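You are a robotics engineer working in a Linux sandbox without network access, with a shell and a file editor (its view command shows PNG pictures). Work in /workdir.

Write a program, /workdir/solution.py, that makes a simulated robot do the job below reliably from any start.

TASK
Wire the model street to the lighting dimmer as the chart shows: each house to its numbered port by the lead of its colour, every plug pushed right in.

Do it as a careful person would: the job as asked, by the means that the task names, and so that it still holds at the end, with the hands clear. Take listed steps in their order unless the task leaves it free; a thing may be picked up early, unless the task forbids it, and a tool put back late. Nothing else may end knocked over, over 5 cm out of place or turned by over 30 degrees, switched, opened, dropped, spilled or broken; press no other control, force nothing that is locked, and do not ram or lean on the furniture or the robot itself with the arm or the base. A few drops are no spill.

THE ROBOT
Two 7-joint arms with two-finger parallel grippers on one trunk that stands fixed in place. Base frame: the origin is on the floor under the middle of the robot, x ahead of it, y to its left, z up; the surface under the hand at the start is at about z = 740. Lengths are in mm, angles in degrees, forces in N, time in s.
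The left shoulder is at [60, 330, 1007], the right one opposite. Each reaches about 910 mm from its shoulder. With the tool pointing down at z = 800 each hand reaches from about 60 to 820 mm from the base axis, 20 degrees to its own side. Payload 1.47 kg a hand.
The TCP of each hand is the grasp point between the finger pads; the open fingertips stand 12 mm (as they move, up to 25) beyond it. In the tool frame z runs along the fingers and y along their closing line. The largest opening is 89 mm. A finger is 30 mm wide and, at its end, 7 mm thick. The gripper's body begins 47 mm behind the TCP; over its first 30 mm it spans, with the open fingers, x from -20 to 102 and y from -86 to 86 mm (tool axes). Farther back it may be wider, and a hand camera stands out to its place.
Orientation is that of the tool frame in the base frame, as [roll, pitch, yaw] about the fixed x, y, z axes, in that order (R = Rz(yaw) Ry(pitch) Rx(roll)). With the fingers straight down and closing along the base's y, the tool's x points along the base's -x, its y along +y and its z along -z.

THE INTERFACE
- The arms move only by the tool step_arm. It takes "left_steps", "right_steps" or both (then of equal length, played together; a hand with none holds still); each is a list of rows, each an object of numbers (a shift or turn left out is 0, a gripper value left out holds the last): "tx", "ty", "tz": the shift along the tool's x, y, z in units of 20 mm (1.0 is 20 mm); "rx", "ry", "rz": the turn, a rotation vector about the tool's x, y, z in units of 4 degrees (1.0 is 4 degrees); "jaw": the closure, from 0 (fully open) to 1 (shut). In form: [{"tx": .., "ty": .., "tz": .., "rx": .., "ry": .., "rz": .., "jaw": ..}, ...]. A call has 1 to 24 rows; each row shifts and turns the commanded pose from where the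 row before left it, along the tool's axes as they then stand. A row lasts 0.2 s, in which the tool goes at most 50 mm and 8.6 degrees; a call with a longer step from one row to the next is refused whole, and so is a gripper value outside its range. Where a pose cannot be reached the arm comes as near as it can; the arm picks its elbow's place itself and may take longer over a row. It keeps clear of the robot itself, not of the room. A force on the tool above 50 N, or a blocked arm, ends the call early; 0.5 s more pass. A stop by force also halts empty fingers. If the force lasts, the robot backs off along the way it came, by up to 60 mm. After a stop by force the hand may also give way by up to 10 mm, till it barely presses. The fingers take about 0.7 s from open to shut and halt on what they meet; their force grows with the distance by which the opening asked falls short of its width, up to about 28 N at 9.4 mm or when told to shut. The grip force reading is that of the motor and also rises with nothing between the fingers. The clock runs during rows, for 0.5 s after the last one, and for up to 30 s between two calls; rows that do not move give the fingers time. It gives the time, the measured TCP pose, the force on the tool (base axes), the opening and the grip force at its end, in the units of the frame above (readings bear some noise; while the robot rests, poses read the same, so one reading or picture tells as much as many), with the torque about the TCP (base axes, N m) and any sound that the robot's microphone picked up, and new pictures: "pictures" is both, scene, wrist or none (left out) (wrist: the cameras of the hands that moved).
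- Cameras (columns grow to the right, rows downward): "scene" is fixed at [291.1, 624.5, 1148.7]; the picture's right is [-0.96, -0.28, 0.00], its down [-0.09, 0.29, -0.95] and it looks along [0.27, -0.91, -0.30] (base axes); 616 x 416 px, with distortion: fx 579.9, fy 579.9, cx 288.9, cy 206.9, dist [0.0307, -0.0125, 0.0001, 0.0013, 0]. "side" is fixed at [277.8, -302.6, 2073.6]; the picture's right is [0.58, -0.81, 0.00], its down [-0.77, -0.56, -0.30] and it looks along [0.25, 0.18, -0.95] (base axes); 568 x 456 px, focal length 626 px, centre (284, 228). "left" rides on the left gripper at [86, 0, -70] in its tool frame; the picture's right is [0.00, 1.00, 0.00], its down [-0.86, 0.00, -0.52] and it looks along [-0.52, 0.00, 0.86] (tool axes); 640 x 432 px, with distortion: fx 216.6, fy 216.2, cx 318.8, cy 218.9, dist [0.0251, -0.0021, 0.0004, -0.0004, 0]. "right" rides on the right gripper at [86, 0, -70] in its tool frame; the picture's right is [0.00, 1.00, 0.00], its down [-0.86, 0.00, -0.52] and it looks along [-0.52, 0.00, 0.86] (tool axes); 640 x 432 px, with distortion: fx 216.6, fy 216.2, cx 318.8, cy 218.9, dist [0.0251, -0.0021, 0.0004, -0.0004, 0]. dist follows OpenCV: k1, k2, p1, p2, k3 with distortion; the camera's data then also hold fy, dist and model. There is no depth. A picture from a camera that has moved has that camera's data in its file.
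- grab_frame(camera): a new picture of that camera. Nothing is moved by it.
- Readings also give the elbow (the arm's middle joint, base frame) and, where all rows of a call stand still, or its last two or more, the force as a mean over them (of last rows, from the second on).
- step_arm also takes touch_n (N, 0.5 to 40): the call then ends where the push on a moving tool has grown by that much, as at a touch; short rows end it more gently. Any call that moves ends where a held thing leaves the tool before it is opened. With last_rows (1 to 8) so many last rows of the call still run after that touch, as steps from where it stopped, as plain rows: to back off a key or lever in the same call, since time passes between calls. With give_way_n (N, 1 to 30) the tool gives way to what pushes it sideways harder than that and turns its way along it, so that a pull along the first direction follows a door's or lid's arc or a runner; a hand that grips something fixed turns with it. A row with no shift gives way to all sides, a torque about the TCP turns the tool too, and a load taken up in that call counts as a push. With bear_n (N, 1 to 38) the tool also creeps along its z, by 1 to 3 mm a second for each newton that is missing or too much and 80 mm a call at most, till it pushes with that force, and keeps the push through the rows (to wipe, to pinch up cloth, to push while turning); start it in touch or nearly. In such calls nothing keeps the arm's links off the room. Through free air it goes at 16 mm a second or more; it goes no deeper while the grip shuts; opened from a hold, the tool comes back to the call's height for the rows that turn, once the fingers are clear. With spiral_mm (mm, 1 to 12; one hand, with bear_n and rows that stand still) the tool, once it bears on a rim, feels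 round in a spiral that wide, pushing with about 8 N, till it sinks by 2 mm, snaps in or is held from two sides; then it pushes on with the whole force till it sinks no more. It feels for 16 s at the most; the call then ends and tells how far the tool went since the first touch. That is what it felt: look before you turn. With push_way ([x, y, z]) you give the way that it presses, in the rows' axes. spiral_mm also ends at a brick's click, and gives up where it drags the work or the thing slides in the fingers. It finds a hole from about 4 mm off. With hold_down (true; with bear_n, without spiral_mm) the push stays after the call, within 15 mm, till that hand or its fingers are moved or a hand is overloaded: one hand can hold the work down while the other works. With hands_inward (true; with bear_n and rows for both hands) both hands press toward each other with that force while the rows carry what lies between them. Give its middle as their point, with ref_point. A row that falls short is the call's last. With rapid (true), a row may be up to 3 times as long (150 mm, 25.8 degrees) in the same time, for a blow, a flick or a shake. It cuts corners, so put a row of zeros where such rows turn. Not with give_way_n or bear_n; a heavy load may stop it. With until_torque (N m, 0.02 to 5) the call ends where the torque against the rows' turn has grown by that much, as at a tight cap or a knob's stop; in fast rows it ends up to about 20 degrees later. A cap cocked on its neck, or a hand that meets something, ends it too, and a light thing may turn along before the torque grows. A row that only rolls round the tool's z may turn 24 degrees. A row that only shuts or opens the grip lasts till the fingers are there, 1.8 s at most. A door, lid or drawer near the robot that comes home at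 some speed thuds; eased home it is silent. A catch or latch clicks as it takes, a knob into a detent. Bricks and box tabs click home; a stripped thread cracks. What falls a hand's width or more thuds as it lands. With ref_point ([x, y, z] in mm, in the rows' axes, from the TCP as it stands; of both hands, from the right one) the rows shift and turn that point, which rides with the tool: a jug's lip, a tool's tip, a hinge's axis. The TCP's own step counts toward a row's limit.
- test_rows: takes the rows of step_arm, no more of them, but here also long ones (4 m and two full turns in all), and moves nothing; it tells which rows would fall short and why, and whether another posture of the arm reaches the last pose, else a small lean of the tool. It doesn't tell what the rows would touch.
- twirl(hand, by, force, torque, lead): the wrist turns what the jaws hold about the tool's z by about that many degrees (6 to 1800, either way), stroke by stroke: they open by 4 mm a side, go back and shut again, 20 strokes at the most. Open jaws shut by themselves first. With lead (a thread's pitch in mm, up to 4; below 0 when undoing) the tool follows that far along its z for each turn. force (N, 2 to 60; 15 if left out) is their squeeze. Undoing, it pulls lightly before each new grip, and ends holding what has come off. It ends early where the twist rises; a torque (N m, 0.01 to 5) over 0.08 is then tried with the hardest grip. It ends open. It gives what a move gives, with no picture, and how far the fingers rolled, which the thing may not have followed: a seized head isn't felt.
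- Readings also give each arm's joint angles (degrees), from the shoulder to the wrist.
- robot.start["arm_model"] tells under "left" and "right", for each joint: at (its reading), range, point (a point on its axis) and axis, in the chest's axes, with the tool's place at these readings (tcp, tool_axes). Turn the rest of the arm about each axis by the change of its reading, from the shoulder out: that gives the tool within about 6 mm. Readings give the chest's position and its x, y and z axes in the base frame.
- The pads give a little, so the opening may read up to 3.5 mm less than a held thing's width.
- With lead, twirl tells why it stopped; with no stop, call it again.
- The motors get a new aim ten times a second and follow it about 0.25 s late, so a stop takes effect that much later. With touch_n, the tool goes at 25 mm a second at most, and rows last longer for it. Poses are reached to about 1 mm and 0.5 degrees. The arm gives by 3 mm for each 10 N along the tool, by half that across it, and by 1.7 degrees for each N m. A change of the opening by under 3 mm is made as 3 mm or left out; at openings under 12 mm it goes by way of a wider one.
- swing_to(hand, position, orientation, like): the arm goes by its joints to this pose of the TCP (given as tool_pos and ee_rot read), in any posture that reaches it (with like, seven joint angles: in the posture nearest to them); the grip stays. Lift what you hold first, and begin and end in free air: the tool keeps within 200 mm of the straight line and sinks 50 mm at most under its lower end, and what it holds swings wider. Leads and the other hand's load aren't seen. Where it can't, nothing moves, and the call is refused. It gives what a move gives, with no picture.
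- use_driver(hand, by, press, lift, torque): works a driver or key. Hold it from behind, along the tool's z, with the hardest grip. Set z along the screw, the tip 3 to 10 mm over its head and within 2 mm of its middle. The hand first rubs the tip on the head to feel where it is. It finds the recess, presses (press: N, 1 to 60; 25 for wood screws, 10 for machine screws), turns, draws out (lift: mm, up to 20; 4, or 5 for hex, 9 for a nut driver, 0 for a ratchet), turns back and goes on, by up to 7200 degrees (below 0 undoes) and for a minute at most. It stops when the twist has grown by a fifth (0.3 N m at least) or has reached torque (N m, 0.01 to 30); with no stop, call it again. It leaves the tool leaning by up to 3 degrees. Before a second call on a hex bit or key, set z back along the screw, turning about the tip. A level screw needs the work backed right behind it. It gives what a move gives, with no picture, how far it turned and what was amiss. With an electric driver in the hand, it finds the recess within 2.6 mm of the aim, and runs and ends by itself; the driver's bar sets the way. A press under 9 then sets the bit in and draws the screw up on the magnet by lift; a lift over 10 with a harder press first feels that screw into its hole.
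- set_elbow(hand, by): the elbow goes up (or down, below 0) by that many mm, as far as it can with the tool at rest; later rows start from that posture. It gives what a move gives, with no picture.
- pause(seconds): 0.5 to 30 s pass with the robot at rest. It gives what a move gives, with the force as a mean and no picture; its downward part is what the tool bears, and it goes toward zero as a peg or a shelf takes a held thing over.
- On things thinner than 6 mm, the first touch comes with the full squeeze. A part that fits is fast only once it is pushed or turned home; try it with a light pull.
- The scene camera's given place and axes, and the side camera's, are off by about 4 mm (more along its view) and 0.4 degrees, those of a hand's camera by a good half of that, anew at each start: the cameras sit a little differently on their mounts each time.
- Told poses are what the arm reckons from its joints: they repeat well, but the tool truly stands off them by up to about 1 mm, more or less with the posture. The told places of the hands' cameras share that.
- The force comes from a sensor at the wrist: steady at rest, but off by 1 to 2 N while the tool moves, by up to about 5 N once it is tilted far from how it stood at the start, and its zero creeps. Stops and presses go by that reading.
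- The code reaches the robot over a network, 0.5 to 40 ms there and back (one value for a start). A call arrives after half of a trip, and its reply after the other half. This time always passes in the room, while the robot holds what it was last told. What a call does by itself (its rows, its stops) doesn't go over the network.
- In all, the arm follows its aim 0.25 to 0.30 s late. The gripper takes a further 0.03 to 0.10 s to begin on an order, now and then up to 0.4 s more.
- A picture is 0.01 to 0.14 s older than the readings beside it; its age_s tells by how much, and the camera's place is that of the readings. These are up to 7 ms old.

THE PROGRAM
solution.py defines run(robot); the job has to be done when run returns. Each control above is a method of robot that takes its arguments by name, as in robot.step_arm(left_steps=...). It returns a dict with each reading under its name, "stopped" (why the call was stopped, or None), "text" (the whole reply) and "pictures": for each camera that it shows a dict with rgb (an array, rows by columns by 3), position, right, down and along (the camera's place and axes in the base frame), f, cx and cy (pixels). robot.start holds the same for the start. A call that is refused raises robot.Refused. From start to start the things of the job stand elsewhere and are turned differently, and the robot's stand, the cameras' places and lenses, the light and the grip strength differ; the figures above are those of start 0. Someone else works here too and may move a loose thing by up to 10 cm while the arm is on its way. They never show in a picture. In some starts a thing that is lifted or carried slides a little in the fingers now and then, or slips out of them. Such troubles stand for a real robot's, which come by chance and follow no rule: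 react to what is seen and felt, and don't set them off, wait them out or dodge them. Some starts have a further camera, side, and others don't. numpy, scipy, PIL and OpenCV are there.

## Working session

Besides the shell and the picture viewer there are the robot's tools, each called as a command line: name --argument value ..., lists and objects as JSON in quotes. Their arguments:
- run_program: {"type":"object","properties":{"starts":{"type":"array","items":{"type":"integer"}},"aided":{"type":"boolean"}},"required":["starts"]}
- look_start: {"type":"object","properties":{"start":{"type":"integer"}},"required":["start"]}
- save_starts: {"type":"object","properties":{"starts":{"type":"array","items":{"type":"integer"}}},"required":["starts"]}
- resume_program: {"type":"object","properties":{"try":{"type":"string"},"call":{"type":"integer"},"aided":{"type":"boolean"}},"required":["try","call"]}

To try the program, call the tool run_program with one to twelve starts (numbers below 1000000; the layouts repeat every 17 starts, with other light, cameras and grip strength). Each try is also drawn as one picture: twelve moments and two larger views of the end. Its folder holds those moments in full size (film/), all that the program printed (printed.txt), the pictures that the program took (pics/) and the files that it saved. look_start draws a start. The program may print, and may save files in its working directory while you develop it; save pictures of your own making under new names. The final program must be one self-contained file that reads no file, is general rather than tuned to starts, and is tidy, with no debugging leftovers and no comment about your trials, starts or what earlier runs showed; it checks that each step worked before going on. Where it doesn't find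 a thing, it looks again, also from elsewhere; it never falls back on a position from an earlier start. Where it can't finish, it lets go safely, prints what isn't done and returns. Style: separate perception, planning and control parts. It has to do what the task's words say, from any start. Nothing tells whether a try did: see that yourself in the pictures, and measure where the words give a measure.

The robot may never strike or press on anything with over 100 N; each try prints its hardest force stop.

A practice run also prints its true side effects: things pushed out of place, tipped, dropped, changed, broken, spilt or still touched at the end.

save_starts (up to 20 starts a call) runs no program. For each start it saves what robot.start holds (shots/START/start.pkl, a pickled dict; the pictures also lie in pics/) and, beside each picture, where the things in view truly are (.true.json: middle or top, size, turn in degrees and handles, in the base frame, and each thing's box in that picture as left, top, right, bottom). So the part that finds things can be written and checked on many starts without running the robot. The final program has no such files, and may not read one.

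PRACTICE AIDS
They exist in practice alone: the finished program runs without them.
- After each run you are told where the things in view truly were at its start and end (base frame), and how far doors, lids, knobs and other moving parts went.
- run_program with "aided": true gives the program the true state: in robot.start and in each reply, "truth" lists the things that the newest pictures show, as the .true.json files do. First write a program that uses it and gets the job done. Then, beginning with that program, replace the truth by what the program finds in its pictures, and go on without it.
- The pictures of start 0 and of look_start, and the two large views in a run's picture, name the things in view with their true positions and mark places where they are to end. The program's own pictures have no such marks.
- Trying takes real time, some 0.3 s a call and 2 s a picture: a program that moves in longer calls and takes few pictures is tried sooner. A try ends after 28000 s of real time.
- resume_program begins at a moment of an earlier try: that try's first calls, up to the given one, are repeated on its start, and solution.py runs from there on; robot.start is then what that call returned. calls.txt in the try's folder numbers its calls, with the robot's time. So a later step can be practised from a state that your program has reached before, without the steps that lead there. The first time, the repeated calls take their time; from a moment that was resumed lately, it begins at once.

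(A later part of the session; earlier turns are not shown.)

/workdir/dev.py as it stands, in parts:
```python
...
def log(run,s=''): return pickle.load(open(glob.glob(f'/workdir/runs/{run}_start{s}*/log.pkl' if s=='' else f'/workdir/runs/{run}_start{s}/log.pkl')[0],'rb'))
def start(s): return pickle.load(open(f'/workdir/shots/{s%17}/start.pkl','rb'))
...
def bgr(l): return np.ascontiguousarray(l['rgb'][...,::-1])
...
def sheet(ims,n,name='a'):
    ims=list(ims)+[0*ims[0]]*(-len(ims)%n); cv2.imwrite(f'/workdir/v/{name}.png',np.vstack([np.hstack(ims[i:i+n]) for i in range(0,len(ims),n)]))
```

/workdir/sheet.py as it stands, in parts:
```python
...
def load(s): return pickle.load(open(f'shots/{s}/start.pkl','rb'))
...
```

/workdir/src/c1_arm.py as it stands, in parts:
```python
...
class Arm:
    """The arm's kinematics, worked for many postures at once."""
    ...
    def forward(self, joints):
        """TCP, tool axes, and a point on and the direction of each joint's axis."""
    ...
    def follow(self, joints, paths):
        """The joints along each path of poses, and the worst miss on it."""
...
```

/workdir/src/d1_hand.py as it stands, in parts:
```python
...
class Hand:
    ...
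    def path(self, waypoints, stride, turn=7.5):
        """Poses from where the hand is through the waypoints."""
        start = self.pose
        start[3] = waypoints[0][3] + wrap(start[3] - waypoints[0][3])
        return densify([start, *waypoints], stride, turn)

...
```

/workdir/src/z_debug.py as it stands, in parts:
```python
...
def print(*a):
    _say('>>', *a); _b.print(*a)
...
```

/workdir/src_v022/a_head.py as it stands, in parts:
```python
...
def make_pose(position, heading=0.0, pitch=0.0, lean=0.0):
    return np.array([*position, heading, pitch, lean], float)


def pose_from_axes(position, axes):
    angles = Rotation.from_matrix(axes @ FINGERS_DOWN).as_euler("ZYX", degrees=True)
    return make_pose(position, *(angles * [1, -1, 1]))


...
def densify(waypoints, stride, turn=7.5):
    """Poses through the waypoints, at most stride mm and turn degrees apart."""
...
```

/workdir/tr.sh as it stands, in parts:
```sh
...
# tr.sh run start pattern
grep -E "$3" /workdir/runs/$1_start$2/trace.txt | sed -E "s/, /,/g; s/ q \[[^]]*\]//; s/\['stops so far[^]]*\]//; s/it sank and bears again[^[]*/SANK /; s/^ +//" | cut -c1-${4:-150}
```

```bash
cd /workdir && for s in 55 61 62; do echo "== $s"; grep -v "^  File\|^    [a-z~^]" runs/023_start$s/trace.txt | sed -E "s/, /,/g; s/ g [0-9.]+ op [0-9.]+//; s/^ +//" | cut -c1-290 | head -36; done
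```

```text
== 55
>> Giving up: the arm has no room for this move.
Traceback (most recent call last):
<run_path>.Trouble: the arm has no room for this move

During handling of the above exception,another exception occurred:

Traceback (most recent call last):
_run(_Spy(robot))
~~~~~~~~~~~~~~~~~~~^^^^^^^^^^^^^^^^^^^^^^^^^^^^^^^^^^^^^^^^^^^^^^^^^^^^^^^^^^^^^
~~~~~~~~~~~~^^
Refused: -0.0011273957158961512 is not a number from 0 to 1

cpu 0.0
== 61
. park_other_hand 2.2 [374.7,-393.8,1003.6,0.0,-0.0,0.0] F [0,0,0] q [-59,-40,37,138,24,77,146]  
SWING travel 8.9 [539.9,-170.0,959.7,-0.2,11.9,-0.1] F [0,0,0] q [4,0,16,122,-6,48,-157]  
pic 0 find_sockets
. travel 10.3 [539.8,-170.3,905.4,0.2,30.1,0.2] F [0,1,0] q [1,-1,16,140,-34,15,-131]  
pic 1 find_sockets
. travel 15.9 [511.1,-24.6,854.2,-0.0,28.2,-0.0] F [0,0,0] q [15,14,22,127,-55,26,-98]  
pic 2 read_wiring
SWING travel 21.4 [510.0,-270.0,855.5,0.0,27.9,0.3] F [0,0,0] q [106,42,-91,145,84,31,131]  
pic 3 read_wiring
. read_wiring 23.4 [509.2,-269.4,944.7,0.1,27.9,0.2] F [0,0,0] q [116,48,-111,143,66,44,143]  
>> Giving up: it found no way there; nothing moved.
. run 24.2 [509.2,-269.3,944.5,0.1,27.9,0.2] F [0,0,0] q [116,48,-111,143,67,44,143]  
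>> Not done: none of the wiring.
cpu 4.7
== 62
. park_other_hand 3.2 [391.3,-409.7,1043.6,0.0,-0.0,0.0] F [0,0,0] q [-63,-36,38,129,21,82,145]  
SWING travel 9.9 [540.0,-169.6,960.2,0.2,11.9,0.0] F [0,0,0] q [43,0,-23,122,-6,47,-157]  
pic 0 find_sockets
. travel 11.3 [539.7,-170.5,904.6,0.1,30.3,-0.1] F [0,0,0] q [40,-1,-22,140,-38,15,-128]  
pic 1 find_sockets
. travel 17.0 [515.1,40.3,868.8,-2.6,27.9,-0.0] F [0,0,0] q [51,19,-9,116,-36,30,-105]  
pic 2 read_wiring
. travel 19.6 [513.1,-272.8,852.5,0.3,27.8,-0.1] F [0,0,0] q [28,-1,-25,151,-36,2,-143]  
pic 3 read_wiring
. read_wiring 21.8 [513.2,-271.5,936.0,0.2,27.8,-0.1] F [0,0,0] q [36,-16,-29,148,-30,21,-149]  the arm was blocked (forearm on something outside); the com ['the right forearm leant on something,up to 16 N']
SWING travel 28.6 [580.2,-131.3,1055.7,-0.1,42.1,0.1] F [0,0,0] q [108,72,-111,122,79,57,157]  ['the right forearm leant on something,up to 6 N']
pic 4 read_wiring
SWING travel 36.2 [514.8,51.2,868.6,-2.4,27.9,0.1] F [0,0,0] q [104,42,-65,115,32,29,-151]  
pic 5 read_wiring
SWING travel 42.6 [512.9,-260.2,853.0,0.0,27.9,-0.0] F [0,0,0] q [105,59,-92,144,92,46,132]  
pic 6 read_wiring
. read_wiring 45.1 [512.7,-260.4,944.9,0.0,27.9,-0.0] F [0,0,0] q [110,60,-109,141,75,55,140]  
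SWING travel 51.0 [580.9,-83.8,1025.2,-0.1,41.9,-0.1] F [0,0,0] q [-36,-4,64,124,-38,25,-121]  
pic 7 read_wiring
. travel 53.9 [512.9,27.9,868.2,-2.1,28.3,0.1] F [0,0,0] q [-9,30,58,116,-70,47,-87]  
pic 8 read_wiring
SWING travel 58.9 [512.8,-283.8,852.9,0.2,28.0,-0.0] F [0,0,0] q [103,40,-90,145,84,29,128]  
pic 9 read_wiring
. read_wiring 61.6 [512.7,-283.5,945.1,0.0,28.0,0.0] F [0,0,0] q [115,46,-111,143,66,43,141]  
SWING travel 66.3 [581.1,-179.4,1085.5,0.0,42.0,0.0] F [0,0,0] q [-60,-41,67,126,50,36,164]  
pic 10 read_wiring
SWING travel 73.5 [515.5,64.3,868.0,-2.3,28.0,-0.1] F [0,0,0] q [80,26,-38,114,-12,27,-120]  
pic 11 read_wiring
SWING travel 79.3 [513.0,-246.7,852.5,0.1,27.9,-0.2] F [0,0,0] q [106,34,-86,144,77,21,138]  
pic 12 read_wiring
. read_wiring 82.5 [512.4,-246.9,945.8,0.2,27.9,-0.2] F [0,0,0] q [120,43,-110,143,61,39,150]  
SWING travel 88.5 [580.9,-31.0,1055.6,0.2,41.8,-0.3] F [0,0,0] q [40,2,-6,114,-42,35,-117]  
pic 13 read_wiring
>> Giving up: the chart could not be read.
Traceback (most recent call last):
<run_path>.Trouble: the chart could not be read
```

save_starts --starts '[55,61,62]'

```text
shots/55: start.pkl, pics/000_scene.true.json, pics/000_right.true.json, pics/000_left.true.json, pics/000_side.true.json
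shots/61: start.pkl, pics/000_scene.true.json, pics/000_right.true.json, pics/000_left.true.json, pics/000_side.true.json
shots/62: start.pkl, pics/000_scene.true.json, pics/000_right.true.json, pics/000_left.true.json, pics/000_side.true.json
```

```bash
cd /workdir && cat src/b2_sockets.py; cat > e18.py <<'E'
from dev import *
S=pickle.load(open('shots/62/start.pkl','rb')); arm=Arm(S,'right'); j=pickle.load(open('runs/023_start62/job.pkl','rb')); print(j['wall'],[[ (c.round().tolist(),round(h,1)) for c,h in r] for r in j['rows']])
for q in ([28,-1,-25,151,-36,2,-143],[36,-16,-29,148,-30,21,-149],[68,-11,-52,146,-15,42,174],[71,-13,-52,137,-13,52,176]):
    _,_,P,A=arm.forward(np.array([q],float)); h=A[0,3,1]; print(P[0,2].round(),P[0,3].round(),A[0,3].round(2).tolist(),P[0,3,1]-122*h-50*np.sqrt(1-h*h))
S=pickle.load(open('shots/55/start.pkl','rb')); print(S['left_tool_pos'],S['left_ee_rot'],S['left_joint angles'],S['right_tool_pos'],S['right_joint angles'])
arm=Arm(S,'left'); p=pose_from_axes(S['left_tool_pos'],Rotation.from_euler('xyz',S['left_ee_rot'],degrees=True).as_matrix())
print(arm.follow(np.array([S['left_joint angles']]),densify([p,make_pose([260,310,990],5)],45)[None])[0][0].round())
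E
python3 e18.py; python3 - <<'E'
import sys; sys.path.insert(0,'/workdir')
from dev import *
L=log('023',62); sheet([bgr(L[i])[::-1,::-1].copy() for i in (0,1,2,3)],2)
E
```

```text
# ---- Sockets --------------------------------------------------------------------------

def ring_template(scale, blur):
    """A light ring with its dark hole on a dark face, at scale mm a pixel."""
    fine = np.arange(-4 * round(10 / scale), 4 * round(10 / scale) + 1) * scale / 4
    radius = np.hypot(*np.meshgrid(fine, fine))
    ring = ((radius > HOLE_RADIUS) & (radius < RING_RADIUS)).astype(np.float32)
    return np.ascontiguousarray(gaussian_filter(ring, 4 * blur / scale)[::4, ::4])


def ring_match(view, plane, template):
    """How much each point of a grid looks like a ring's middle; -1 where that can't be seen."""
    margin = len(template) // 2
    match = cv2.matchTemplate(view.sample(view.grey, plane), template, cv2.TM_CCOEFF_NORMED)
    size = 2 * round(0.7 * margin) + 1
    seen = cv2.erode(view.sample(view.clear, plane), np.ones((size, size), np.uint8))
    return np.pad(np.where(seen[margin:-margin, margin:-margin] > 0.5, match, -1), margin, constant_values=-1)


def face_grid(socket, across, up):
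    """Points on the socket's face, laid out like a picture of it."""
    return socket.centre - across[None, :, None] * socket.left + up[:, None, None] * UP


def find_rings(views):
    """Sweep an upright plane over the table: rings are where two views both show one."""
    xs, ys, zs = np.arange(420.0, 800, 3), np.arange(-560.0, 260), TABLE_Z + np.arange(5.0, 76)
    template, plane = ring_template(1.0, 1.2), np.dstack(np.broadcast_arrays(0.0, ys[None], zs[:, None]))
    volume = np.array([np.sort([ring_match(view, plane + [x, 0, 0], template) for view in views], 0)[-2] for x in xs])
    i, k, j = np.nonzero((volume > 0.55) & (volume == maximum_filter(volume, (9, 9, 9))))
    order = np.argsort(-volume[i, k, j])[:60]
    return np.column_stack([xs[i], ys[j], zs[k]])[order], volume[i, k, j][order]


def find_socket_rows(views, count=4):
    """The two best level rows of evenly spaced rings, each from left to right; or None."""
    rings, scores = find_rings(views)
    rows = []
    for first, last in itertools.permutations(rings, 2):
        span = first - last
        if not (90 < span[1] < 300 and abs(span[0]) < 0.4 * span[1] and abs(span[2]) < 6):
            continue
        gaps = np.linalg.norm((np.linspace(first, last, count)[:, None] - rings) / [2.5, 1, 1.5], axis=2)
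        if gaps.min(1).max() < 4:
            rows.append((scores[gaps.argmin(1)].sum() - 0.03 * gaps.min(1).sum(), first, last))
    chosen = []
    for _, first, last in sorted(rows, key=lambda row: -row[0]):
        if all(first[1] < b[1] - 30 or last[1] > a[1] + 30 for a, b in chosen):
            chosen.append((first, last))
    if len(chosen) < 2:
        return None
    return [socket_row(first, last, count) for first, last in sorted(chosen[:2], key=lambda ends: -ends[0][1])]


def socket_row(first, last, count):
    return [Socket(centre, heading_of(first - last) - 90) for centre in np.linspace(first, last, count)]


def sight_ring(view, socket, reach):
    """The point of the face at which this view shows the socket's ring, and how well it does."""
    scale = 0.25
    steps = np.arange(-reach - 10, reach + 10.01, scale)
    plane = face_grid(socket, steps, steps)
    match = ring_match(view, plane, ring_template(scale, 0.9 * view.depth(socket.centre) / view.focal[0]))
    best = np.unravel_index(match.argmax(), match.shape)
    return plane[best], match[best]


def refine_row(row, views):
    """Fit a level, evenly spaced row to the rings in all views."""
    for reach in (6, 3):
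        sightings = [(view, index, *sight_ring(view, socket, reach))
                     for view in views for index, socket in enumerate(row)]
        sightings = [(view, index, view.project(point)) for view, index, point, match in sightings if match > 0.75]

        def ends(values):
            return np.array([*values[:2], values[4]]), values[2:]

        def misfit(values):
            centres = np.linspace(*ends(values), len(row))
            gaps = [view.project(centres[index]) - pixel for view, index, pixel in sightings]
            return np.concatenate(gaps + [0.02 * (values - guess)])

        guess = np.array([*row[0].centre[:2], *row[-1].centre])
        row = socket_row(*ends(least_squares(misfit, guess, loss="soft_l1", f_scale=0.5).x), len(row))
    return row
-496.4043564236494 [[([572.0, 84.0, 788.0], -2.3), ([571.0, 53.0, 788.0], -2.3), ([570.0, 22.0, 788.0], -2.3), ([569.0, -9.0, 788.0], -2.3)], [([569.0, -197.0, 773.0], -0.0), ([569.0, -247.0, 773.0], -0.0), ([569.0, -297.0, 773.0], -0.0), ([569.0, -347.0, 773.0], -0.0)]]
[  55. -332. 1300.] [ 108. -330. 1301.] [-0.05, 1.0, 0.01] -454.10062369348054
[  -5. -377. 1289.] [  45. -372. 1301.] [-0.14, 0.98, 0.13] -501.4002853512159
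[  39. -382. 1295.] [  89. -368. 1301.] [-0.28, 0.95, 0.15] -499.43727381436713
[  39. -392. 1293.] [  88. -376. 1300.] [-0.33, 0.93, 0.18] -507.80240784766164
[525.1, 52.2, 1034.4] [-180.0, 0.0, -180.0] [6.2, 13.9, 28.4, 90.3, -6.7, 77.4, -144.6] [401.1, -373.1, 1061.2] [-57.9, -35.7, 37.4, 125.7, 20.9, 84.3, 151.8]
[[   6.   14.   28.   90.   -7.   77. -145.]
 [   3.    5.   28.  101.   -2.   74. -148.]
 [   0.   -4.   27.  111.    2.   72. -152.]
 [  -1.  -12.   25.  120.    5.   71. -156.]
 [  -1.  -20.   23.  127.    8.   71. -160.]
 [  -1.  -28.   20.  134.   10.   72. -163.]
 [  -1.  -35.   17.  141.   10.   74. -166.]
 [  -1.  -43.   13.  147.    9.   76. -169.]
 [  -1.  -51.   10.  152.    8.   79. -172.]
 [  -3.  -59.    6.  156.    5.   83. -175.]]
```

View /workdir/v/a.png

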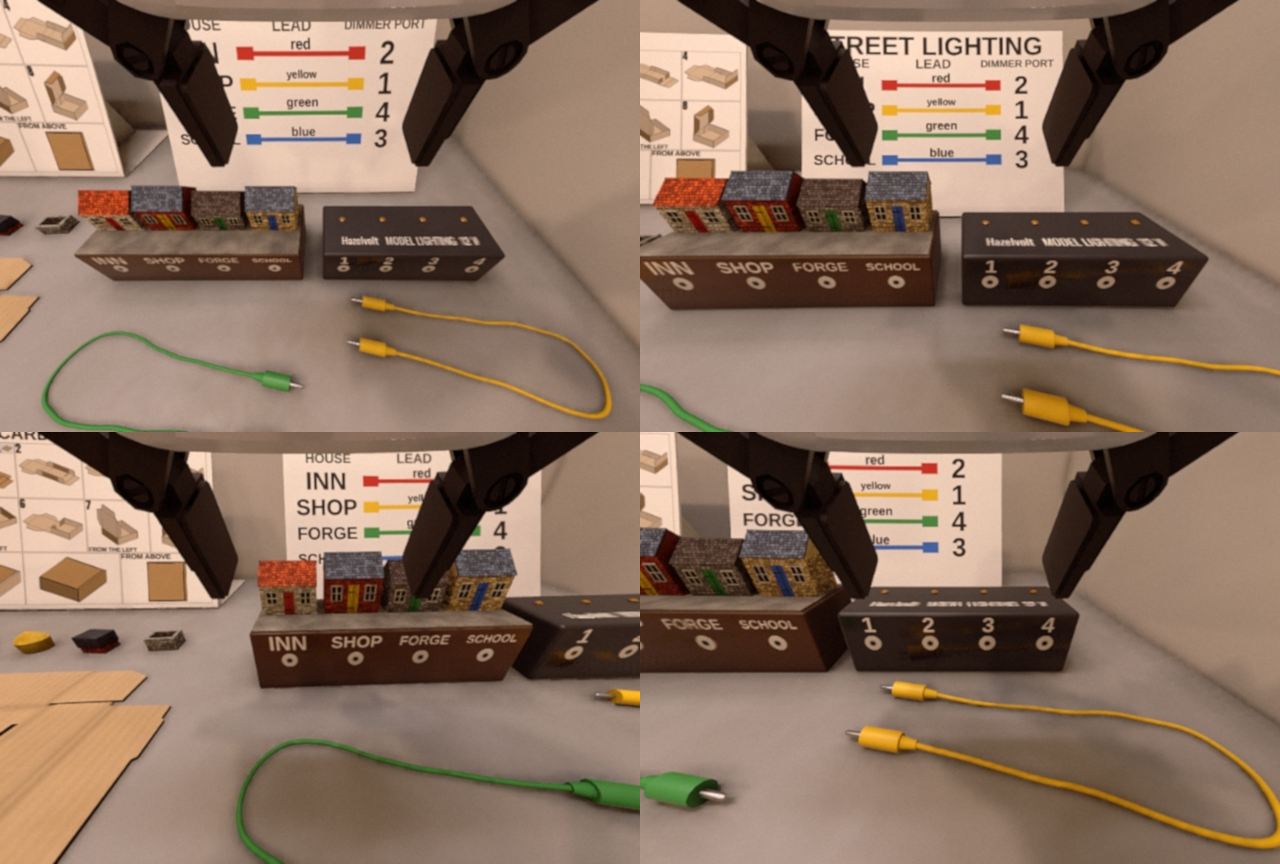

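```bash
cd /workdir && ls && wc -l src/* && cat src/a_head.py src/b1_view.py src/b2_sockets.py
```

```text
__pycache__
dev.py
e1.py
e10.py
e11.py
e12.py
e13.py
e14.py
e15.py
e16.py
e17.py
e18.py
e2.py
e3.py
e4.py
e5.py
e6.py
e7.py
e8.py
fcal.py
geo.py
kin.py
lay.py
lst.py
mk.sh
mock.py
pics
res.sh
runs
sh.py
sheet.py
sheet2.py
shots
show.py
sm.py
snap.py
solution.py
src
src_v013
src_v017
src_v019
src_v022
start0
t.py
tr.sh
v
x1.py
x2.py
xlib.py
  145 src/a_head.py
  144 src/b1_view.py
   88 src/b2_sockets.py
  122 src/b3_chart.py
  239 src/b4_plugs.py
   85 src/c1_arm.py
  106 src/c2_room.py
  222 src/c3_grasps.py
   92 src/d1_hand.py
  173 src/d2_moves.py
  315 src/e1_job.py
   79 src/z_debug.py
 1810 total
"""Wire the model street to the lighting dimmer as the chart shows.

The right hand does the work and its camera does all the looking; the left hand is parked.
It finds the two rows of sockets, reads the chart against their labels, and then takes one
plug after the other from the table and pushes it home, looking afresh before each.

Parts: geometry, perception, planning, control, the job.
Lengths are in mm and angles in degrees, in the base frame unless said otherwise.
A pose is [x, y, z, heading, pitch, lean]; see `orientation`.
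"""
import itertools
from dataclasses import dataclass
from functools import cached_property

import cv2
import numpy as np
from scipy.ndimage import gaussian_filter, map_coordinates, maximum_filter
from scipy.optimize import least_squares
from scipy.spatial.transform import Rotation

# ======================================================================================
# Geometry
# ======================================================================================

TABLE_Z = 740.0
UP = np.array([0.0, 0.0, 1.0])
FINGERS_DOWN = np.diag([-1.0, 1.0, -1.0])

FULL_OPENING = 88.7
FINGER_HALF_WIDTH = 15.0
FINGER_THICKNESS = 7.0

# A jack plug along its own axis, from its middle: boot, body, pin.
BOOT_END, BODY_BACK, BODY_FRONT, PIN_TIP = -25.0, -15.0, 11.0, 25.0
BODY_RADIUS, PIN_RADIUS, CORD_RADIUS = 6.0, 1.75, 2.0
BOOT_RADII = (2.6, 3.6)

RING_RADIUS, HOLE_RADIUS = 7.0, 2.3


def unit(vector):
    return vector / np.linalg.norm(vector, axis=-1, keepdims=True)


def wrap(angle):
    return (angle + 180.0) % 360.0 - 180.0


def direction(heading, tilt=0.0):
    heading, tilt = np.radians(heading), np.radians(tilt)
    return np.array([np.cos(heading) * np.cos(tilt), np.sin(heading) * np.cos(tilt), np.sin(tilt)])


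def heading_of(vector):
    return float(np.degrees(np.arctan2(vector[1], vector[0])))


def orientation(pose):
    """The tool's axes at a pose, or at many.

    With all angles 0 the fingers point down and the tool's front (its -x, away from the
    camera) looks along the base's x. Heading turns the front about the vertical, pitch swings
    the fingers forward, and lean tips the wrist to the right.
    """
    angles = np.asarray(pose, float)[..., 3:] * [1, -1, 1]
    turns = Rotation.from_euler("ZYX", angles.reshape(-1, 3), degrees=True).as_matrix()
    return (turns @ FINGERS_DOWN).reshape(angles.shape[:-1] + (3, 3))


def make_pose(position, heading=0.0, pitch=0.0, lean=0.0):
    return np.array([*position, heading, pitch, lean], float)


def pose_from_axes(position, axes):
    angles = Rotation.from_matrix(axes @ FINGERS_DOWN).as_euler("ZYX", degrees=True)
    return make_pose(position, *(angles * [1, -1, 1]))


def shifted(pose, shift):
    return pose + [*shift, 0, 0, 0]


def backed_off(pose, distance):
    """The pose drawn back along the fingers."""
    return shifted(pose, -distance * orientation(pose)[:, 2])


def densify(waypoints, stride, turn=7.5):
    """Poses through the waypoints, at most stride mm and turn degrees apart."""
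    poses = [waypoints[0]]
    for a, b in zip(waypoints, waypoints[1:]):
        count = max(1, np.linalg.norm((b - a)[:3]) / stride, np.linalg.norm((b - a)[3:]) / turn)
        poses.extend(np.linspace(a, b, int(np.ceil(count)) + 1)[1:])
    return np.array(poses)


def fingertip_depth(opening):
    """How far the fingertips stand beyond the TCP: they swing on an arc as they close."""
    return np.sqrt(55.0 ** 2 - (opening / 2 - 8.9) ** 2) - 30.04


def box_corners(xs, ys, zs):
    return np.array(list(itertools.product(xs, ys, zs)), float)


@dataclass
class Plug:
    colour: str
    centre: np.ndarray
    heading: float      # where the pin points
    tilt: float = 0.0   # pin up
    quality: float = 0.0

    @property
    def axis(self):
        return direction(self.heading, self.tilt)

    def point(self, along):
        return self.centre + np.multiply.outer(along, self.axis)


@dataclass
class Socket:
    centre: np.ndarray
    heading: float      # the way in

    @property
    def inward(self):
        return direction(self.heading)

    @property
    def left(self):
        return direction(self.heading + 90)

    def plug(self, colour, gap=0.0):
        """A plug in this socket, with a gap between its body and the face."""
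        return Plug(colour, self.centre - (BODY_FRONT + gap) * self.inward, self.heading)


class Trouble(Exception):
    """A step did not work out."""


class Stuck(Exception):
    """The job cannot go on."""


# ======================================================================================
# Perception
# ======================================================================================

CAMERA_MOUNT = np.array([85.5, 0.0, -70.0])  # tool frame, before calibration

# Hue, its leeway, and the saturation at which a pixel counts as half covered.
LEAD_COLOURS = {"red": (2, 13, 0.34), "yellow": (53, 17, 0.45), "green": (125, 40, 0.21), "blue": (220, 35, 0.32)}


class View:
    """A picture of the hand camera, with the pose and the opening at which it was taken."""

    def __init__(self, picture, tcp, tool, opening, mount, white=(1.0, 1.0, 1.0)):
        self.rgb = picture["rgb"].astype(np.float32) / np.asarray(white, np.float32)
        self.tcp, self.tool, self.opening = tcp, tool, opening
        self.position = tcp + tool @ mount
        self.axes = np.array([picture["right"], picture["down"], picture["along"]], float).T
        self.focal = np.array([picture["f"], picture.get("fy", picture["f"])])
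        self.middle = np.array([picture["cx"], picture["cy"]])
        self.distortion = np.array(picture.get("dist", np.zeros(5)), float)
        self.grey = self.rgb.mean(2)
        self.clear = self._clear_of_gripper()

    def from_tool(self, points):
        return np.asarray(points) @ self.tool.T + self.tcp

    def depth(self, points):
        return (np.asarray(points) - self.position) @ self.axes[:, 2]

    def project(self, points):
        local = (np.asarray(points, float) - self.position) @ self.axes
        x, y = np.moveaxis(np.clip(local[..., :2] / np.maximum(local[..., 2:], 1.0), -2.5, 2.5), -1, 0)
        k1, k2, p1, p2, k3 = self.distortion
        r2 = x * x + y * y
        radial = 1 + r2 * (k1 + r2 * (k2 + r2 * k3))
        u = x * radial + 2 * p1 * x * y + p2 * (r2 + 2 * x * x)
        v = y * radial + p1 * (r2 + 2 * y * y) + 2 * p2 * x * y
        return np.stack([u, v], -1) * self.focal + self.middle

    def sample(self, layer, points, outside=0.0):
        """A layer of this picture, read off where the points appear."""
        pixels = self.project(points).astype(np.float32)
        grid = pixels.reshape(-1, pixels.shape[-2], 2)
        values = cv2.remap(layer, grid, None, cv2.INTER_LINEAR, borderValue=(outside,) * 4)
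        return values.reshape(pixels.shape[:-1] + layer.shape[2:])

    def colour_cover(self, colour, darkest=0.3):
        """How far each pixel is covered by a lead's colour, from 0 to 1."""
        middle, leeway, half = LEAD_COLOURS[colour]
        hue, saturation, value = cv2.split(cv2.cvtColor(self.rgb, cv2.COLOR_RGB2HSV))
        lit = np.clip(2.5 * saturation * value / darkest - 0.8, 0, 1) * np.clip(2 * value / darkest - 2, 0, 1)
        near_hue = np.clip((leeway - np.abs(wrap(hue - middle))) / 6 + 0.5, 0, 1)
        return self.clear * lit * near_hue * np.clip(saturation / half - 0.5, 0, 1)

    @cached_property
    def colours(self):
        return {colour: self.colour_cover(colour) for colour in LEAD_COLOURS}

    def other_colours(self, colour):
        return np.max([cover for name, cover in self.colours.items() if name != colour], 0)

    @cached_property
    def unhidden(self):
        """For each colour, 1 where neither the gripper nor another lead may hide it."""
        return {colour: self.clear * (1 - cv2.dilate(self.other_colours(colour), np.ones((3, 3), np.uint8)))
                for colour in LEAD_COLOURS}

    @cached_property
    def shine(self):
        """From 0 to 1, how much whiter than the table around it each pixel is."""
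        whiteness = self.rgb.min(2)
        around = cv2.medianBlur(np.uint8(np.clip(100 * self.grey, 1, 255)), 21) / np.float32(100)
        return self.clear * np.clip(4 * (whiteness / around - 1.02), 0, 1)

    def _clear_of_gripper(self):
        """1 where the picture shows the room, 0 where the gripper is in the way."""
        clear = np.ones(self.grey.shape, np.float32)
        half, tip = self.opening / 2, fingertip_depth(self.opening)
        parts = [box_corners((-20, 31), (-60, 60), (-75, -45))]
        for side in (-1, 1):
            def across(*offsets):
                return side * (half + np.array(offsets))
            parts += [box_corners((-15, 15), across(0, FINGER_THICKNESS), (tip, tip - 45)),
                      box_corners((-15, 15), across(0, 13.5), (tip - 13, tip - 45)),
                      np.vstack([box_corners((-9, 9), across(0, 22), (tip - 33, tip - 50)),
                                 box_corners((-9, 9), across(10, 54), (-38, -55))])]
        for corners in parts:
            outline = cv2.convexHull(np.round(self.project(self.from_tool(corners))).astype(np.int32))
            cv2.fillConvexPoly(clear, outline, 0.0)
        return clear


def table_white(view, sockets):
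    """The colour of the grey table before the sockets; later pictures are divided by it."""
    points = np.array([[s.centre - d * s.inward for d in range(20, 150, 5)] for s in sockets])
    points[..., 2] = TABLE_Z
    return np.median(view.sample(view.rgb, points)[view.sample(view.clear, points) > 0.5], 0)


def fingertip_edges():
    """Points on the open fingertips' outline, with the edge's way and the way out (tool frame)."""
    edges = []
    for s in (-1, 1):
        edges += [((15, s * 51.7, 9.75), (15, s * 51.7, 0.75), (0, s, 0)),
                  ((15, s * 47.35, 11.75), (15, s * 50.5, 11.75), (0, 0, 1)),
                  ((11, s * 44.35, 12.06), (-10, s * 44.35, 12.06), (0, -s, 0)),
                  ((-14.5, s * 44.35, 9.0), (-14.5, s * 44.35, -4.0), (0, -s, 0))]
    start, end, outward = np.array(edges, float).transpose(1, 0, 2)
    return (np.linspace(start, end, 8).reshape(-1, 3), np.tile(unit(end - start), (8, 1)), np.tile(outward, (8, 1)))


def find_edges(view, points, along, outward, reach):
    """The nearest dark-to-light edge across each model edge: pixels, normals, and which were seen."""
    pixels = view.project(points)
    normals = unit((view.project(points + 0.1 * along) - pixels)[:, ::-1] * [1, -1])
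    normals *= np.sign(((view.project(points + 0.1 * outward) - pixels) * normals).sum(1))[:, None]
    steps = np.arange(-reach - 1, reach + 1.01, 0.125)
    probes = pixels[:, None] + steps[:, None] * normals[:, None]
    profile = map_coordinates(gaussian_filter(view.grey, 0.7), [probes[..., 1], probes[..., 0]], order=3)
    rise = profile[:, 16:] - profile[:, :-16]
    best, rows = rise.argmax(1), np.arange(len(rise))
    dark_side, level = profile[rows, np.maximum(best - 4, 0)], np.median(view.grey)
    seen = (rise[rows, best] > 0.14 * level) & (dark_side < 0.5 * level) & (best > 0) & (best < rise.shape[1] - 1)
    return pixels + normals * steps[best + 8, None], normals, seen


def calibrate_mount(views):
    """The camera's true place on the hand, from where the open fingertips appear."""
    points, along, outward = fingertip_edges()
    offset = np.zeros(3)
    for reach in (8, 5, 2.5, 2):
        found = [find_edges(view, view.from_tool(points - offset), along @ view.tool.T, outward @ view.tool.T, reach)
                 for view in views]

        def misfit(trial):
            gaps = [((view.project(view.from_tool(points - trial)) - pixels) * normals).sum(1)[seen]
                    for view, (pixels, normals, seen) in zip(views, found)]
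            return np.concatenate(gaps + [0.1 * trial])

        offset = least_squares(misfit, offset, loss="soft_l1", f_scale=0.3).x
    return CAMERA_MOUNT + offset


# ---- Sockets --------------------------------------------------------------------------

def ring_template(scale, blur):
    """A light ring with its dark hole on a dark face, at scale mm a pixel."""
    fine = np.arange(-4 * round(10 / scale), 4 * round(10 / scale) + 1) * scale / 4
    radius = np.hypot(*np.meshgrid(fine, fine))
    ring = ((radius > HOLE_RADIUS) & (radius < RING_RADIUS)).astype(np.float32)
    return np.ascontiguousarray(gaussian_filter(ring, 4 * blur / scale)[::4, ::4])


def ring_match(view, plane, template):
    """How much each point of a grid looks like a ring's middle; -1 where that can't be seen."""
    margin = len(template) // 2
    match = cv2.matchTemplate(view.sample(view.grey, plane), template, cv2.TM_CCOEFF_NORMED)
    size = 2 * round(0.7 * margin) + 1
    seen = cv2.erode(view.sample(view.clear, plane), np.ones((size, size), np.uint8))
    return np.pad(np.where(seen[margin:-margin, margin:-margin] > 0.5, match, -1), margin, constant_values=-1)


def face_grid(socket, across, up):
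    """Points on the socket's face, laid out like a picture of it."""
    return socket.centre - across[None, :, None] * socket.left + up[:, None, None] * UP


def find_rings(views):
    """Sweep an upright plane over the table: rings are where two views both show one."""
    xs, ys, zs = np.arange(420.0, 800, 3), np.arange(-560.0, 260), TABLE_Z + np.arange(5.0, 76)
    template, plane = ring_template(1.0, 1.2), np.dstack(np.broadcast_arrays(0.0, ys[None], zs[:, None]))
    volume = np.array([np.sort([ring_match(view, plane + [x, 0, 0], template) for view in views], 0)[-2] for x in xs])
    i, k, j = np.nonzero((volume > 0.55) & (volume == maximum_filter(volume, (9, 9, 9))))
    order = np.argsort(-volume[i, k, j])[:60]
    return np.column_stack([xs[i], ys[j], zs[k]])[order], volume[i, k, j][order]


def find_socket_rows(views, count=4):
    """The two best level rows of evenly spaced rings, each from left to right; or None."""
    rings, scores = find_rings(views)
    rows = []
    for first, last in itertools.permutations(rings, 2):
        span = first - last
        if not (90 < span[1] < 300 and abs(span[0]) < 0.4 * span[1] and abs(span[2]) < 6):
            continue
        gaps = np.linalg.norm((np.linspace(first, last, count)[:, None] - rings) / [2.5, 1, 1.5], axis=2)
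        if gaps.min(1).max() < 4:
            rows.append((scores[gaps.argmin(1)].sum() - 0.03 * gaps.min(1).sum(), first, last))
    chosen = []
    for _, first, last in sorted(rows, key=lambda row: -row[0]):
        if all(first[1] < b[1] - 30 or last[1] > a[1] + 30 for a, b in chosen):
            chosen.append((first, last))
    if len(chosen) < 2:
        return None
    return [socket_row(first, last, count) for first, last in sorted(chosen[:2], key=lambda ends: -ends[0][1])]


def socket_row(first, last, count):
    return [Socket(centre, heading_of(first - last) - 90) for centre in np.linspace(first, last, count)]


def sight_ring(view, socket, reach):
    """The point of the face at which this view shows the socket's ring, and how well it does."""
    scale = 0.25
    steps = np.arange(-reach - 10, reach + 10.01, scale)
    plane = face_grid(socket, steps, steps)
    match = ring_match(view, plane, ring_template(scale, 0.9 * view.depth(socket.centre) / view.focal[0]))
    best = np.unravel_index(match.argmax(), match.shape)
    return plane[best], match[best]


def refine_row(row, views):
    """Fit a level, evenly spaced row to the rings in all views."""
    for reach in (6, 3):
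        sightings = [(view, index, *sight_ring(view, socket, reach))
                     for view in views for index, socket in enumerate(row)]
        sightings = [(view, index, view.project(point)) for view, index, point, match in sightings if match > 0.75]

        def ends(values):
            return np.array([*values[:2], values[4]]), values[2:]

        def misfit(values):
            centres = np.linspace(*ends(values), len(row))
            gaps = [view.project(centres[index]) - pixel for view, index, pixel in sightings]
            return np.concatenate(gaps + [0.02 * (values - guess)])

        guess = np.array([*row[0].centre[:2], *row[-1].centre])
        row = socket_row(*ends(least_squares(misfit, guess, loss="soft_l1", f_scale=0.5).x), len(row))
    return row
```

```bash
cd /workdir && cat src/c1_arm.py src/c2_room.py src/d1_hand.py
```

```text
# ======================================================================================
# Planning
# ======================================================================================

def lack(value, wanted, scale):
    """A cost that grows as a value falls short of what is wanted."""
    return (np.maximum(0, wanted - value) / scale) ** 2


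class Arm:
    """The arm's kinematics, worked for many postures at once."""

    LEVER = 300.0  # mm that weigh as much as one radian
    TIGHT, UNSAFE = 100.0, 1000.0  # strains of postures that leave little room, and none

    def __init__(self, start, hand):
        model = start["arm_model"][hand]
        origin, chest = np.array(start["chest position"]), np.array(start["chest axes"])
        self.zero = np.array(model["at"])
        self.limits = np.array(model["range"])
        self.points = np.array(model["point"]) @ chest + origin
        self.axes = unit(np.array(model["axis"]) @ chest)
        self.tcp = np.array(model["tcp"]) @ chest + origin
        self.tool = (np.array(model["tool_axes"]) @ chest).T

    def forward(self, joints):
        """TCP, tool axes, and a point on and the direction of each joint's axis."""
        count = len(joints)
        vectors = np.radians(joints - self.zero)[..., None] * self.axes
        turns = Rotation.from_rotvec(vectors.reshape(-1, 3)).as_matrix().reshape(count, 7, 3, 3)
        turn, shift = np.tile(np.eye(3), (count, 1, 1)), np.zeros((count, 3))
        points, axes = np.empty((2, count, 7, 3))
        for j in range(7):
            points[:, j] = turn @ self.points[j] + shift
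            axes[:, j] = turn @ self.axes[j]
            turn = turn @ turns[:, j]
            shift = points[:, j] - turn @ self.points[j]
        return turn @ self.tcp + shift, turn @ self.tool, points, axes

    def converge(self, joints, poses, rounds):
        """Least-motion steps toward the poses, as the robot takes them. Also gives the misses."""
        wanted = orientation(poses)
        for _ in range(rounds):
            tcp, tool, points, axes = self.forward(joints)
            twist = Rotation.from_matrix(wanted @ tool.transpose(0, 2, 1)).as_rotvec()
            error = np.hstack([(poses[..., :3] - tcp) / self.LEVER, twist])
            jacobian = np.dstack([np.cross(axes, tcp[:, None] - points) / self.LEVER, axes])
            gram = jacobian.transpose(0, 2, 1) @ jacobian + 1e-4 * np.eye(6)
            step = np.degrees(jacobian @ np.linalg.solve(gram, error[..., None]))[..., 0]
            joints = joints + step / np.maximum(1, np.abs(step).max(1, keepdims=True) / 25)
        return joints, np.linalg.norm(error, axis=1) * self.LEVER

    def postures(self, pose):
        """Elbow-up postures that reach the pose, with the elbow swung to various sides."""
        seeds = np.array([[-side * 0.6, 30, side, 100, -side * 0.3, 60, roll]
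                          for side in range(-120, 121, 12) for roll in (-90, 90)], float)
        joints, miss = self.converge(seeds, np.tile(pose, (len(seeds), 1)), 30)
        joints = wrap(joints[miss < 1])
        _, distinct = np.unique(np.round(joints / 8), axis=0, return_index=True)
        return joints[distinct]

    def follow(self, joints, paths):
        """The joints along each path of poses, and the worst miss on it."""
        track, worst = [], np.zeros(len(joints))
        for step in range(paths.shape[1]):
            joints, miss = self.converge(joints, paths[:, step], 3)
            track.append(joints)
            worst = np.maximum(worst, miss)
        return np.stack(track, 1), worst

    def strain(self, joints, wall):
        """Cost of postures: near a joint's end, stretched, elbow low, or near the wall at y = wall."""
        flat = joints.reshape(-1, 7)
        _, _, points, axes = self.forward(flat)
        ys, hinge = points[..., 1], axes[:, 3, 1]
        elbow_housing = ys[:, 3] - 122 * hinge - 50 * np.sqrt(np.maximum(0, 1 - hinge ** 2))
        room = np.min([elbow_housing, ys[:, 2] - 60, ys[:, 3] - 60, ys[:, 5] - 100], 0) - wall
        margin = np.minimum(flat - self.limits[:, 0], self.limits[:, 1] - flat).min(1)
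        cost = self.TIGHT * ((margin < 4) | (room < 10)) + self.UNSAFE * ((margin < 1) | (room < -5))
        cost += lack(margin, 16, 6) + lack(room, 40, 20)
        cost += lack(points[:, 3, 2], 1130, 50) + lack(flat[:, 3], 60, 15) + lack(flat[:, 5], 25, 10)
        cost += lack(-np.abs(flat[:, 0]), -80, 20) + (flat[:, 4] / 90) ** 2
        return cost.reshape(joints.shape[:-1])


def gripper_points(opening):
    """Points on the outside of the gripper, its camera and the wrist (tool frame)."""
    half, tip = opening / 2, fingertip_depth(opening)
    knuckle = 55.5 + 0.7 * half
    finger = [(half, tip), (half + 7, tip), (half + 7, tip - 13), (half + 13.5, tip - 13), (half + 13.5, tip - 33)]
    outlines = [((-15, -5, 5, 15), finger), ((-9, 9), [finger[-1], (knuckle, -38), (knuckle, -60)]),
                ((-20, 31), [(0, -45), (52, -45)]), ((-60, 45), [(0, -75), (40, -75), (40, -112)]),
                ((64, 108), [(0, -57), (22, -57)]), ((-45, 45), [(45, -150), (45, -200)])]
    return np.array([(x, side * y, z) for xs, corners in outlines for a, b in zip(corners, corners[1:])
                     for y, z in np.linspace(a, b, 2 + int(np.hypot(*np.subtract(a, b)) / 10))
                     for x in xs for side in (-1, 1)])


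class Room:
    """What the robot has to keep clear of: a wall on its right, the things around the sockets, and plugs."""

    def __init__(self, wall, rows=(), plugs=()):
        self.wall, self.rows, self.plugs = wall, rows, plugs
        # A block is a frame and two corners in it: ahead, to the left, up.
        self.blocks = [(Socket(plug.centre, plug.heading), (BODY_BACK if plug.centre[2] <= LYING_Z else BOOT_END, -5, -6),
                        (BODY_FRONT, 5, 5)) for plug in plugs]
        for row in rows:
            right = -np.linalg.norm(row[0].centre - row[-1].centre) - 45
            self.blocks += [(row[0], (0, right, -99), (200, 45, 30)),      # the box
                            (row[0], (27, right, -99), (200, 45, 92)),     # what may stand on it
                            (row[0], (100, -999, -99), (200, 999, 330))]   # the boards behind

    def with_plugs(self, plugs):
        return Room(self.wall, self.rows, plugs)

    @property
    def sockets(self):
        return [socket for row in self.rows for socket in row]

    @property
    def inward(self):
        return unit(np.mean([socket.inward for socket in self.sockets], 0))

    @property
    def middle(self):
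        return (self.sockets[0].centre + self.sockets[-1].centre) / 2

    @property
    def area(self):
        """The low and high corner of the part of the table where the leads lie."""
        front = max(socket.centre[0] for socket in self.sockets)
        return np.array([front - 290, self.wall]), np.array([front, self.sockets[0].centre[1] + 140])

    def standoff(self, points):
        """How far points lie in front of the faces."""
        return np.min([(row[0].centre - points) @ row[0].inward for row in self.rows], 0)

    def clearance(self, tcp, tool, opening):
        """The gripper's distance from the nearest obstacle, for many places at once."""
        points = tcp[..., None, :] + gripper_points(opening) @ np.swapaxes(tool, -1, -2)
        nearest = points[..., 1] - self.wall
        for socket, low, high in self.blocks:
            local = (points - socket.centre) @ np.array([socket.inward, socket.left, UP]).T
            beyond = np.maximum(low - local, local - high)
            nearest = np.minimum(nearest, np.linalg.norm(np.maximum(beyond, 0), axis=-1) + np.minimum(beyond.max(-1), 0))
        return nearest.min(-1)

    def clearance_at(self, poses, opening):
        poses = np.asarray(poses)
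        return self.clearance(poses[..., :3], orientation(poses), opening)


# ---- Ways for the arm -----------------------------------------------------------------

TRAVEL_Z, RISEN_Z, CARRY_Z = TABLE_Z + 205, TABLE_Z + 160, TABLE_Z + 90


def at_height(pose, z):
    return shifted(pose, (z - pose[2]) * UP)


@dataclass
class Way:
    cost: float
    turn: float            # to the route's first pose in a straight move, turning by this much,
    posture: np.ndarray    # or, if this is not None, by a swing into this posture


def plan_way(arm, room, joints, start, routes):
    """For each of some routes, lists of poses that begin alike, the best way to get to its start."""
    first, steps = routes[0][0], 16
    short = wrap(first[3] - start[3])
    turns = np.array([short, short - np.copysign(360, short)])
    straight = np.array([np.linspace(make_pose(start[:3], first[3] - turn, *start[4:]), first, steps) for turn in turns])
    tracks, misses = arm.follow(np.tile(joints, (2, 1)), straight)
    postures = arm.postures(first)
    tracks = np.vstack([tracks, np.linspace(joints, postures, steps, axis=1)])
    tcp, tool = arm.forward(tracks[:, 2::2].reshape(-1, 7))[:2]
    clearance = room.clearance(tcp, tool, FULL_OPENING).reshape(len(tracks), -1).min(1)
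    entry = 0.4 * arm.strain(tracks[:, 2:], room.wall).max(1) + lack(clearance, 15, 4)
    entry += np.concatenate([np.abs(turns) / 300 + (misses / 4) ** 2, 1.2 + np.abs(postures - joints).max(1) / 300])
    ways = []
    for route in routes:
        path = densify(route, stride=70, turn=20)
        track, misses = arm.follow(tracks[:, -1], np.tile(path, (len(tracks), 1, 1)))
        costs = entry + arm.strain(track, room.wall).max(1) + (misses / 4) ** 2
        best = costs.argmin()
        ways.append(Way(costs[best], turns[best % 2], postures[best - 2] if best >= 2 else None))
    return ways


# ======================================================================================
# Control
# ======================================================================================

def make_row(shift, turn=(0, 0, 0)):
    """A row for step_arm from a shift and a rotation vector in the tool frame."""
    return dict(zip(("tx", "ty", "tz", "rx", "ry", "rz"), map(float, [*np.divide(shift, 20), *np.divide(turn, 4)])))


class Hand:
    """One arm with its gripper and camera."""

    def __init__(self, robot, side):
        self.robot, self.side, self.state = robot, side, robot.start
        self.wall = -np.inf  # the y that the arm has to stay left of
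        self.arm = Arm(robot.start, side)
        self.mount, self.white = CAMERA_MOUNT, np.ones(3)
        self.heard = ""

    def reading(self, name):
        return np.array(self.state[f"{self.side}_{name}"], float)

    @property
    def axes(self):
        return Rotation.from_euler("xyz", self.reading("ee_rot"), degrees=True).as_matrix()

    @property
    def pose(self):
        return pose_from_axes(self.reading("tool_pos"), self.axes)

    @property
    def joints(self):
        return self.reading("joint angles")

    @property
    def opening(self):
        return float(self.reading("opening"))

    def run_rows(self, rows, **options):
        """Play the rows; tells whether they were stopped early."""
        for first in range(0, len(rows), 24):
            self.state = self.robot.step_arm(**{f"{self.side}_steps": rows[first:first + 24]}, **options)
            self.heard += str(self.state.get("heard", ""))
            if self.state["stopped"]:
                return True
        return False

    def path(self, waypoints, stride, turn=7.5):
        """Poses from where the hand is through the waypoints."""
        start = self.pose
        start[3] = waypoints[0][3] + wrap(start[3] - waypoints[0][3])
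        return densify([start, *waypoints], stride, turn)

    def strain_on(self, waypoints):
        """The arm's worst strain on a straight way through the poses; it may always leave an unsafe posture."""
        track, miss = self.arm.follow(self.joints[None], self.path(waypoints, 45, 20)[None])
        strains = self.arm.strain(track[0], self.wall)
        return strains.max() - Arm.UNSAFE * (strains[0] >= Arm.UNSAFE) + min(miss[0] / 4, 15) ** 2

    def move(self, *waypoints, stride=45.0, opening=None, settle=1, **options):
        """Go straight through the poses; tells whether the move was stopped early."""
        if self.strain_on(waypoints) >= Arm.UNSAFE:
            raise Trouble("the arm has no room for this move")
        poses = self.path(waypoints, stride)
        axes = orientation(poses[:-1])
        shifts = np.einsum("nij,ni->nj", axes, np.diff(poses[:, :3], axis=0))
        turns = Rotation.from_matrix(axes.transpose(0, 2, 1) @ orientation(poses[1:])).as_rotvec(degrees=True)
        rows = [make_row(shift, turn) for shift, turn in zip(shifts, turns)]
        if opening is not None:
            rows[0]["jaw"] = 1 - opening / FULL_OPENING
        return self.run_rows(rows + [{}] * settle, **options)

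    def set_opening(self, opening):
        self.run_rows([{"jaw": 1 - opening / FULL_OPENING}])

    def swing(self, pose, joints):
        angles = Rotation.from_matrix(orientation(pose)).as_euler("xyz", degrees=True)
        self.state = self.robot.swing_to(hand=self.side, position=pose[:3].tolist(),
                                         orientation=angles.tolist(), like=joints.tolist())

    def picture(self):
        """A new picture, with the TCP, the tool's axes and the opening at which it is taken."""
        image = self.robot.grab_frame(camera=self.side)["pictures"][self.side]
        return image, self.reading("tool_pos"), self.axes, self.opening

    def view(self, picture):
        return View(*picture, self.mount, self.white)

    def look(self):
        return self.view(self.picture())
```

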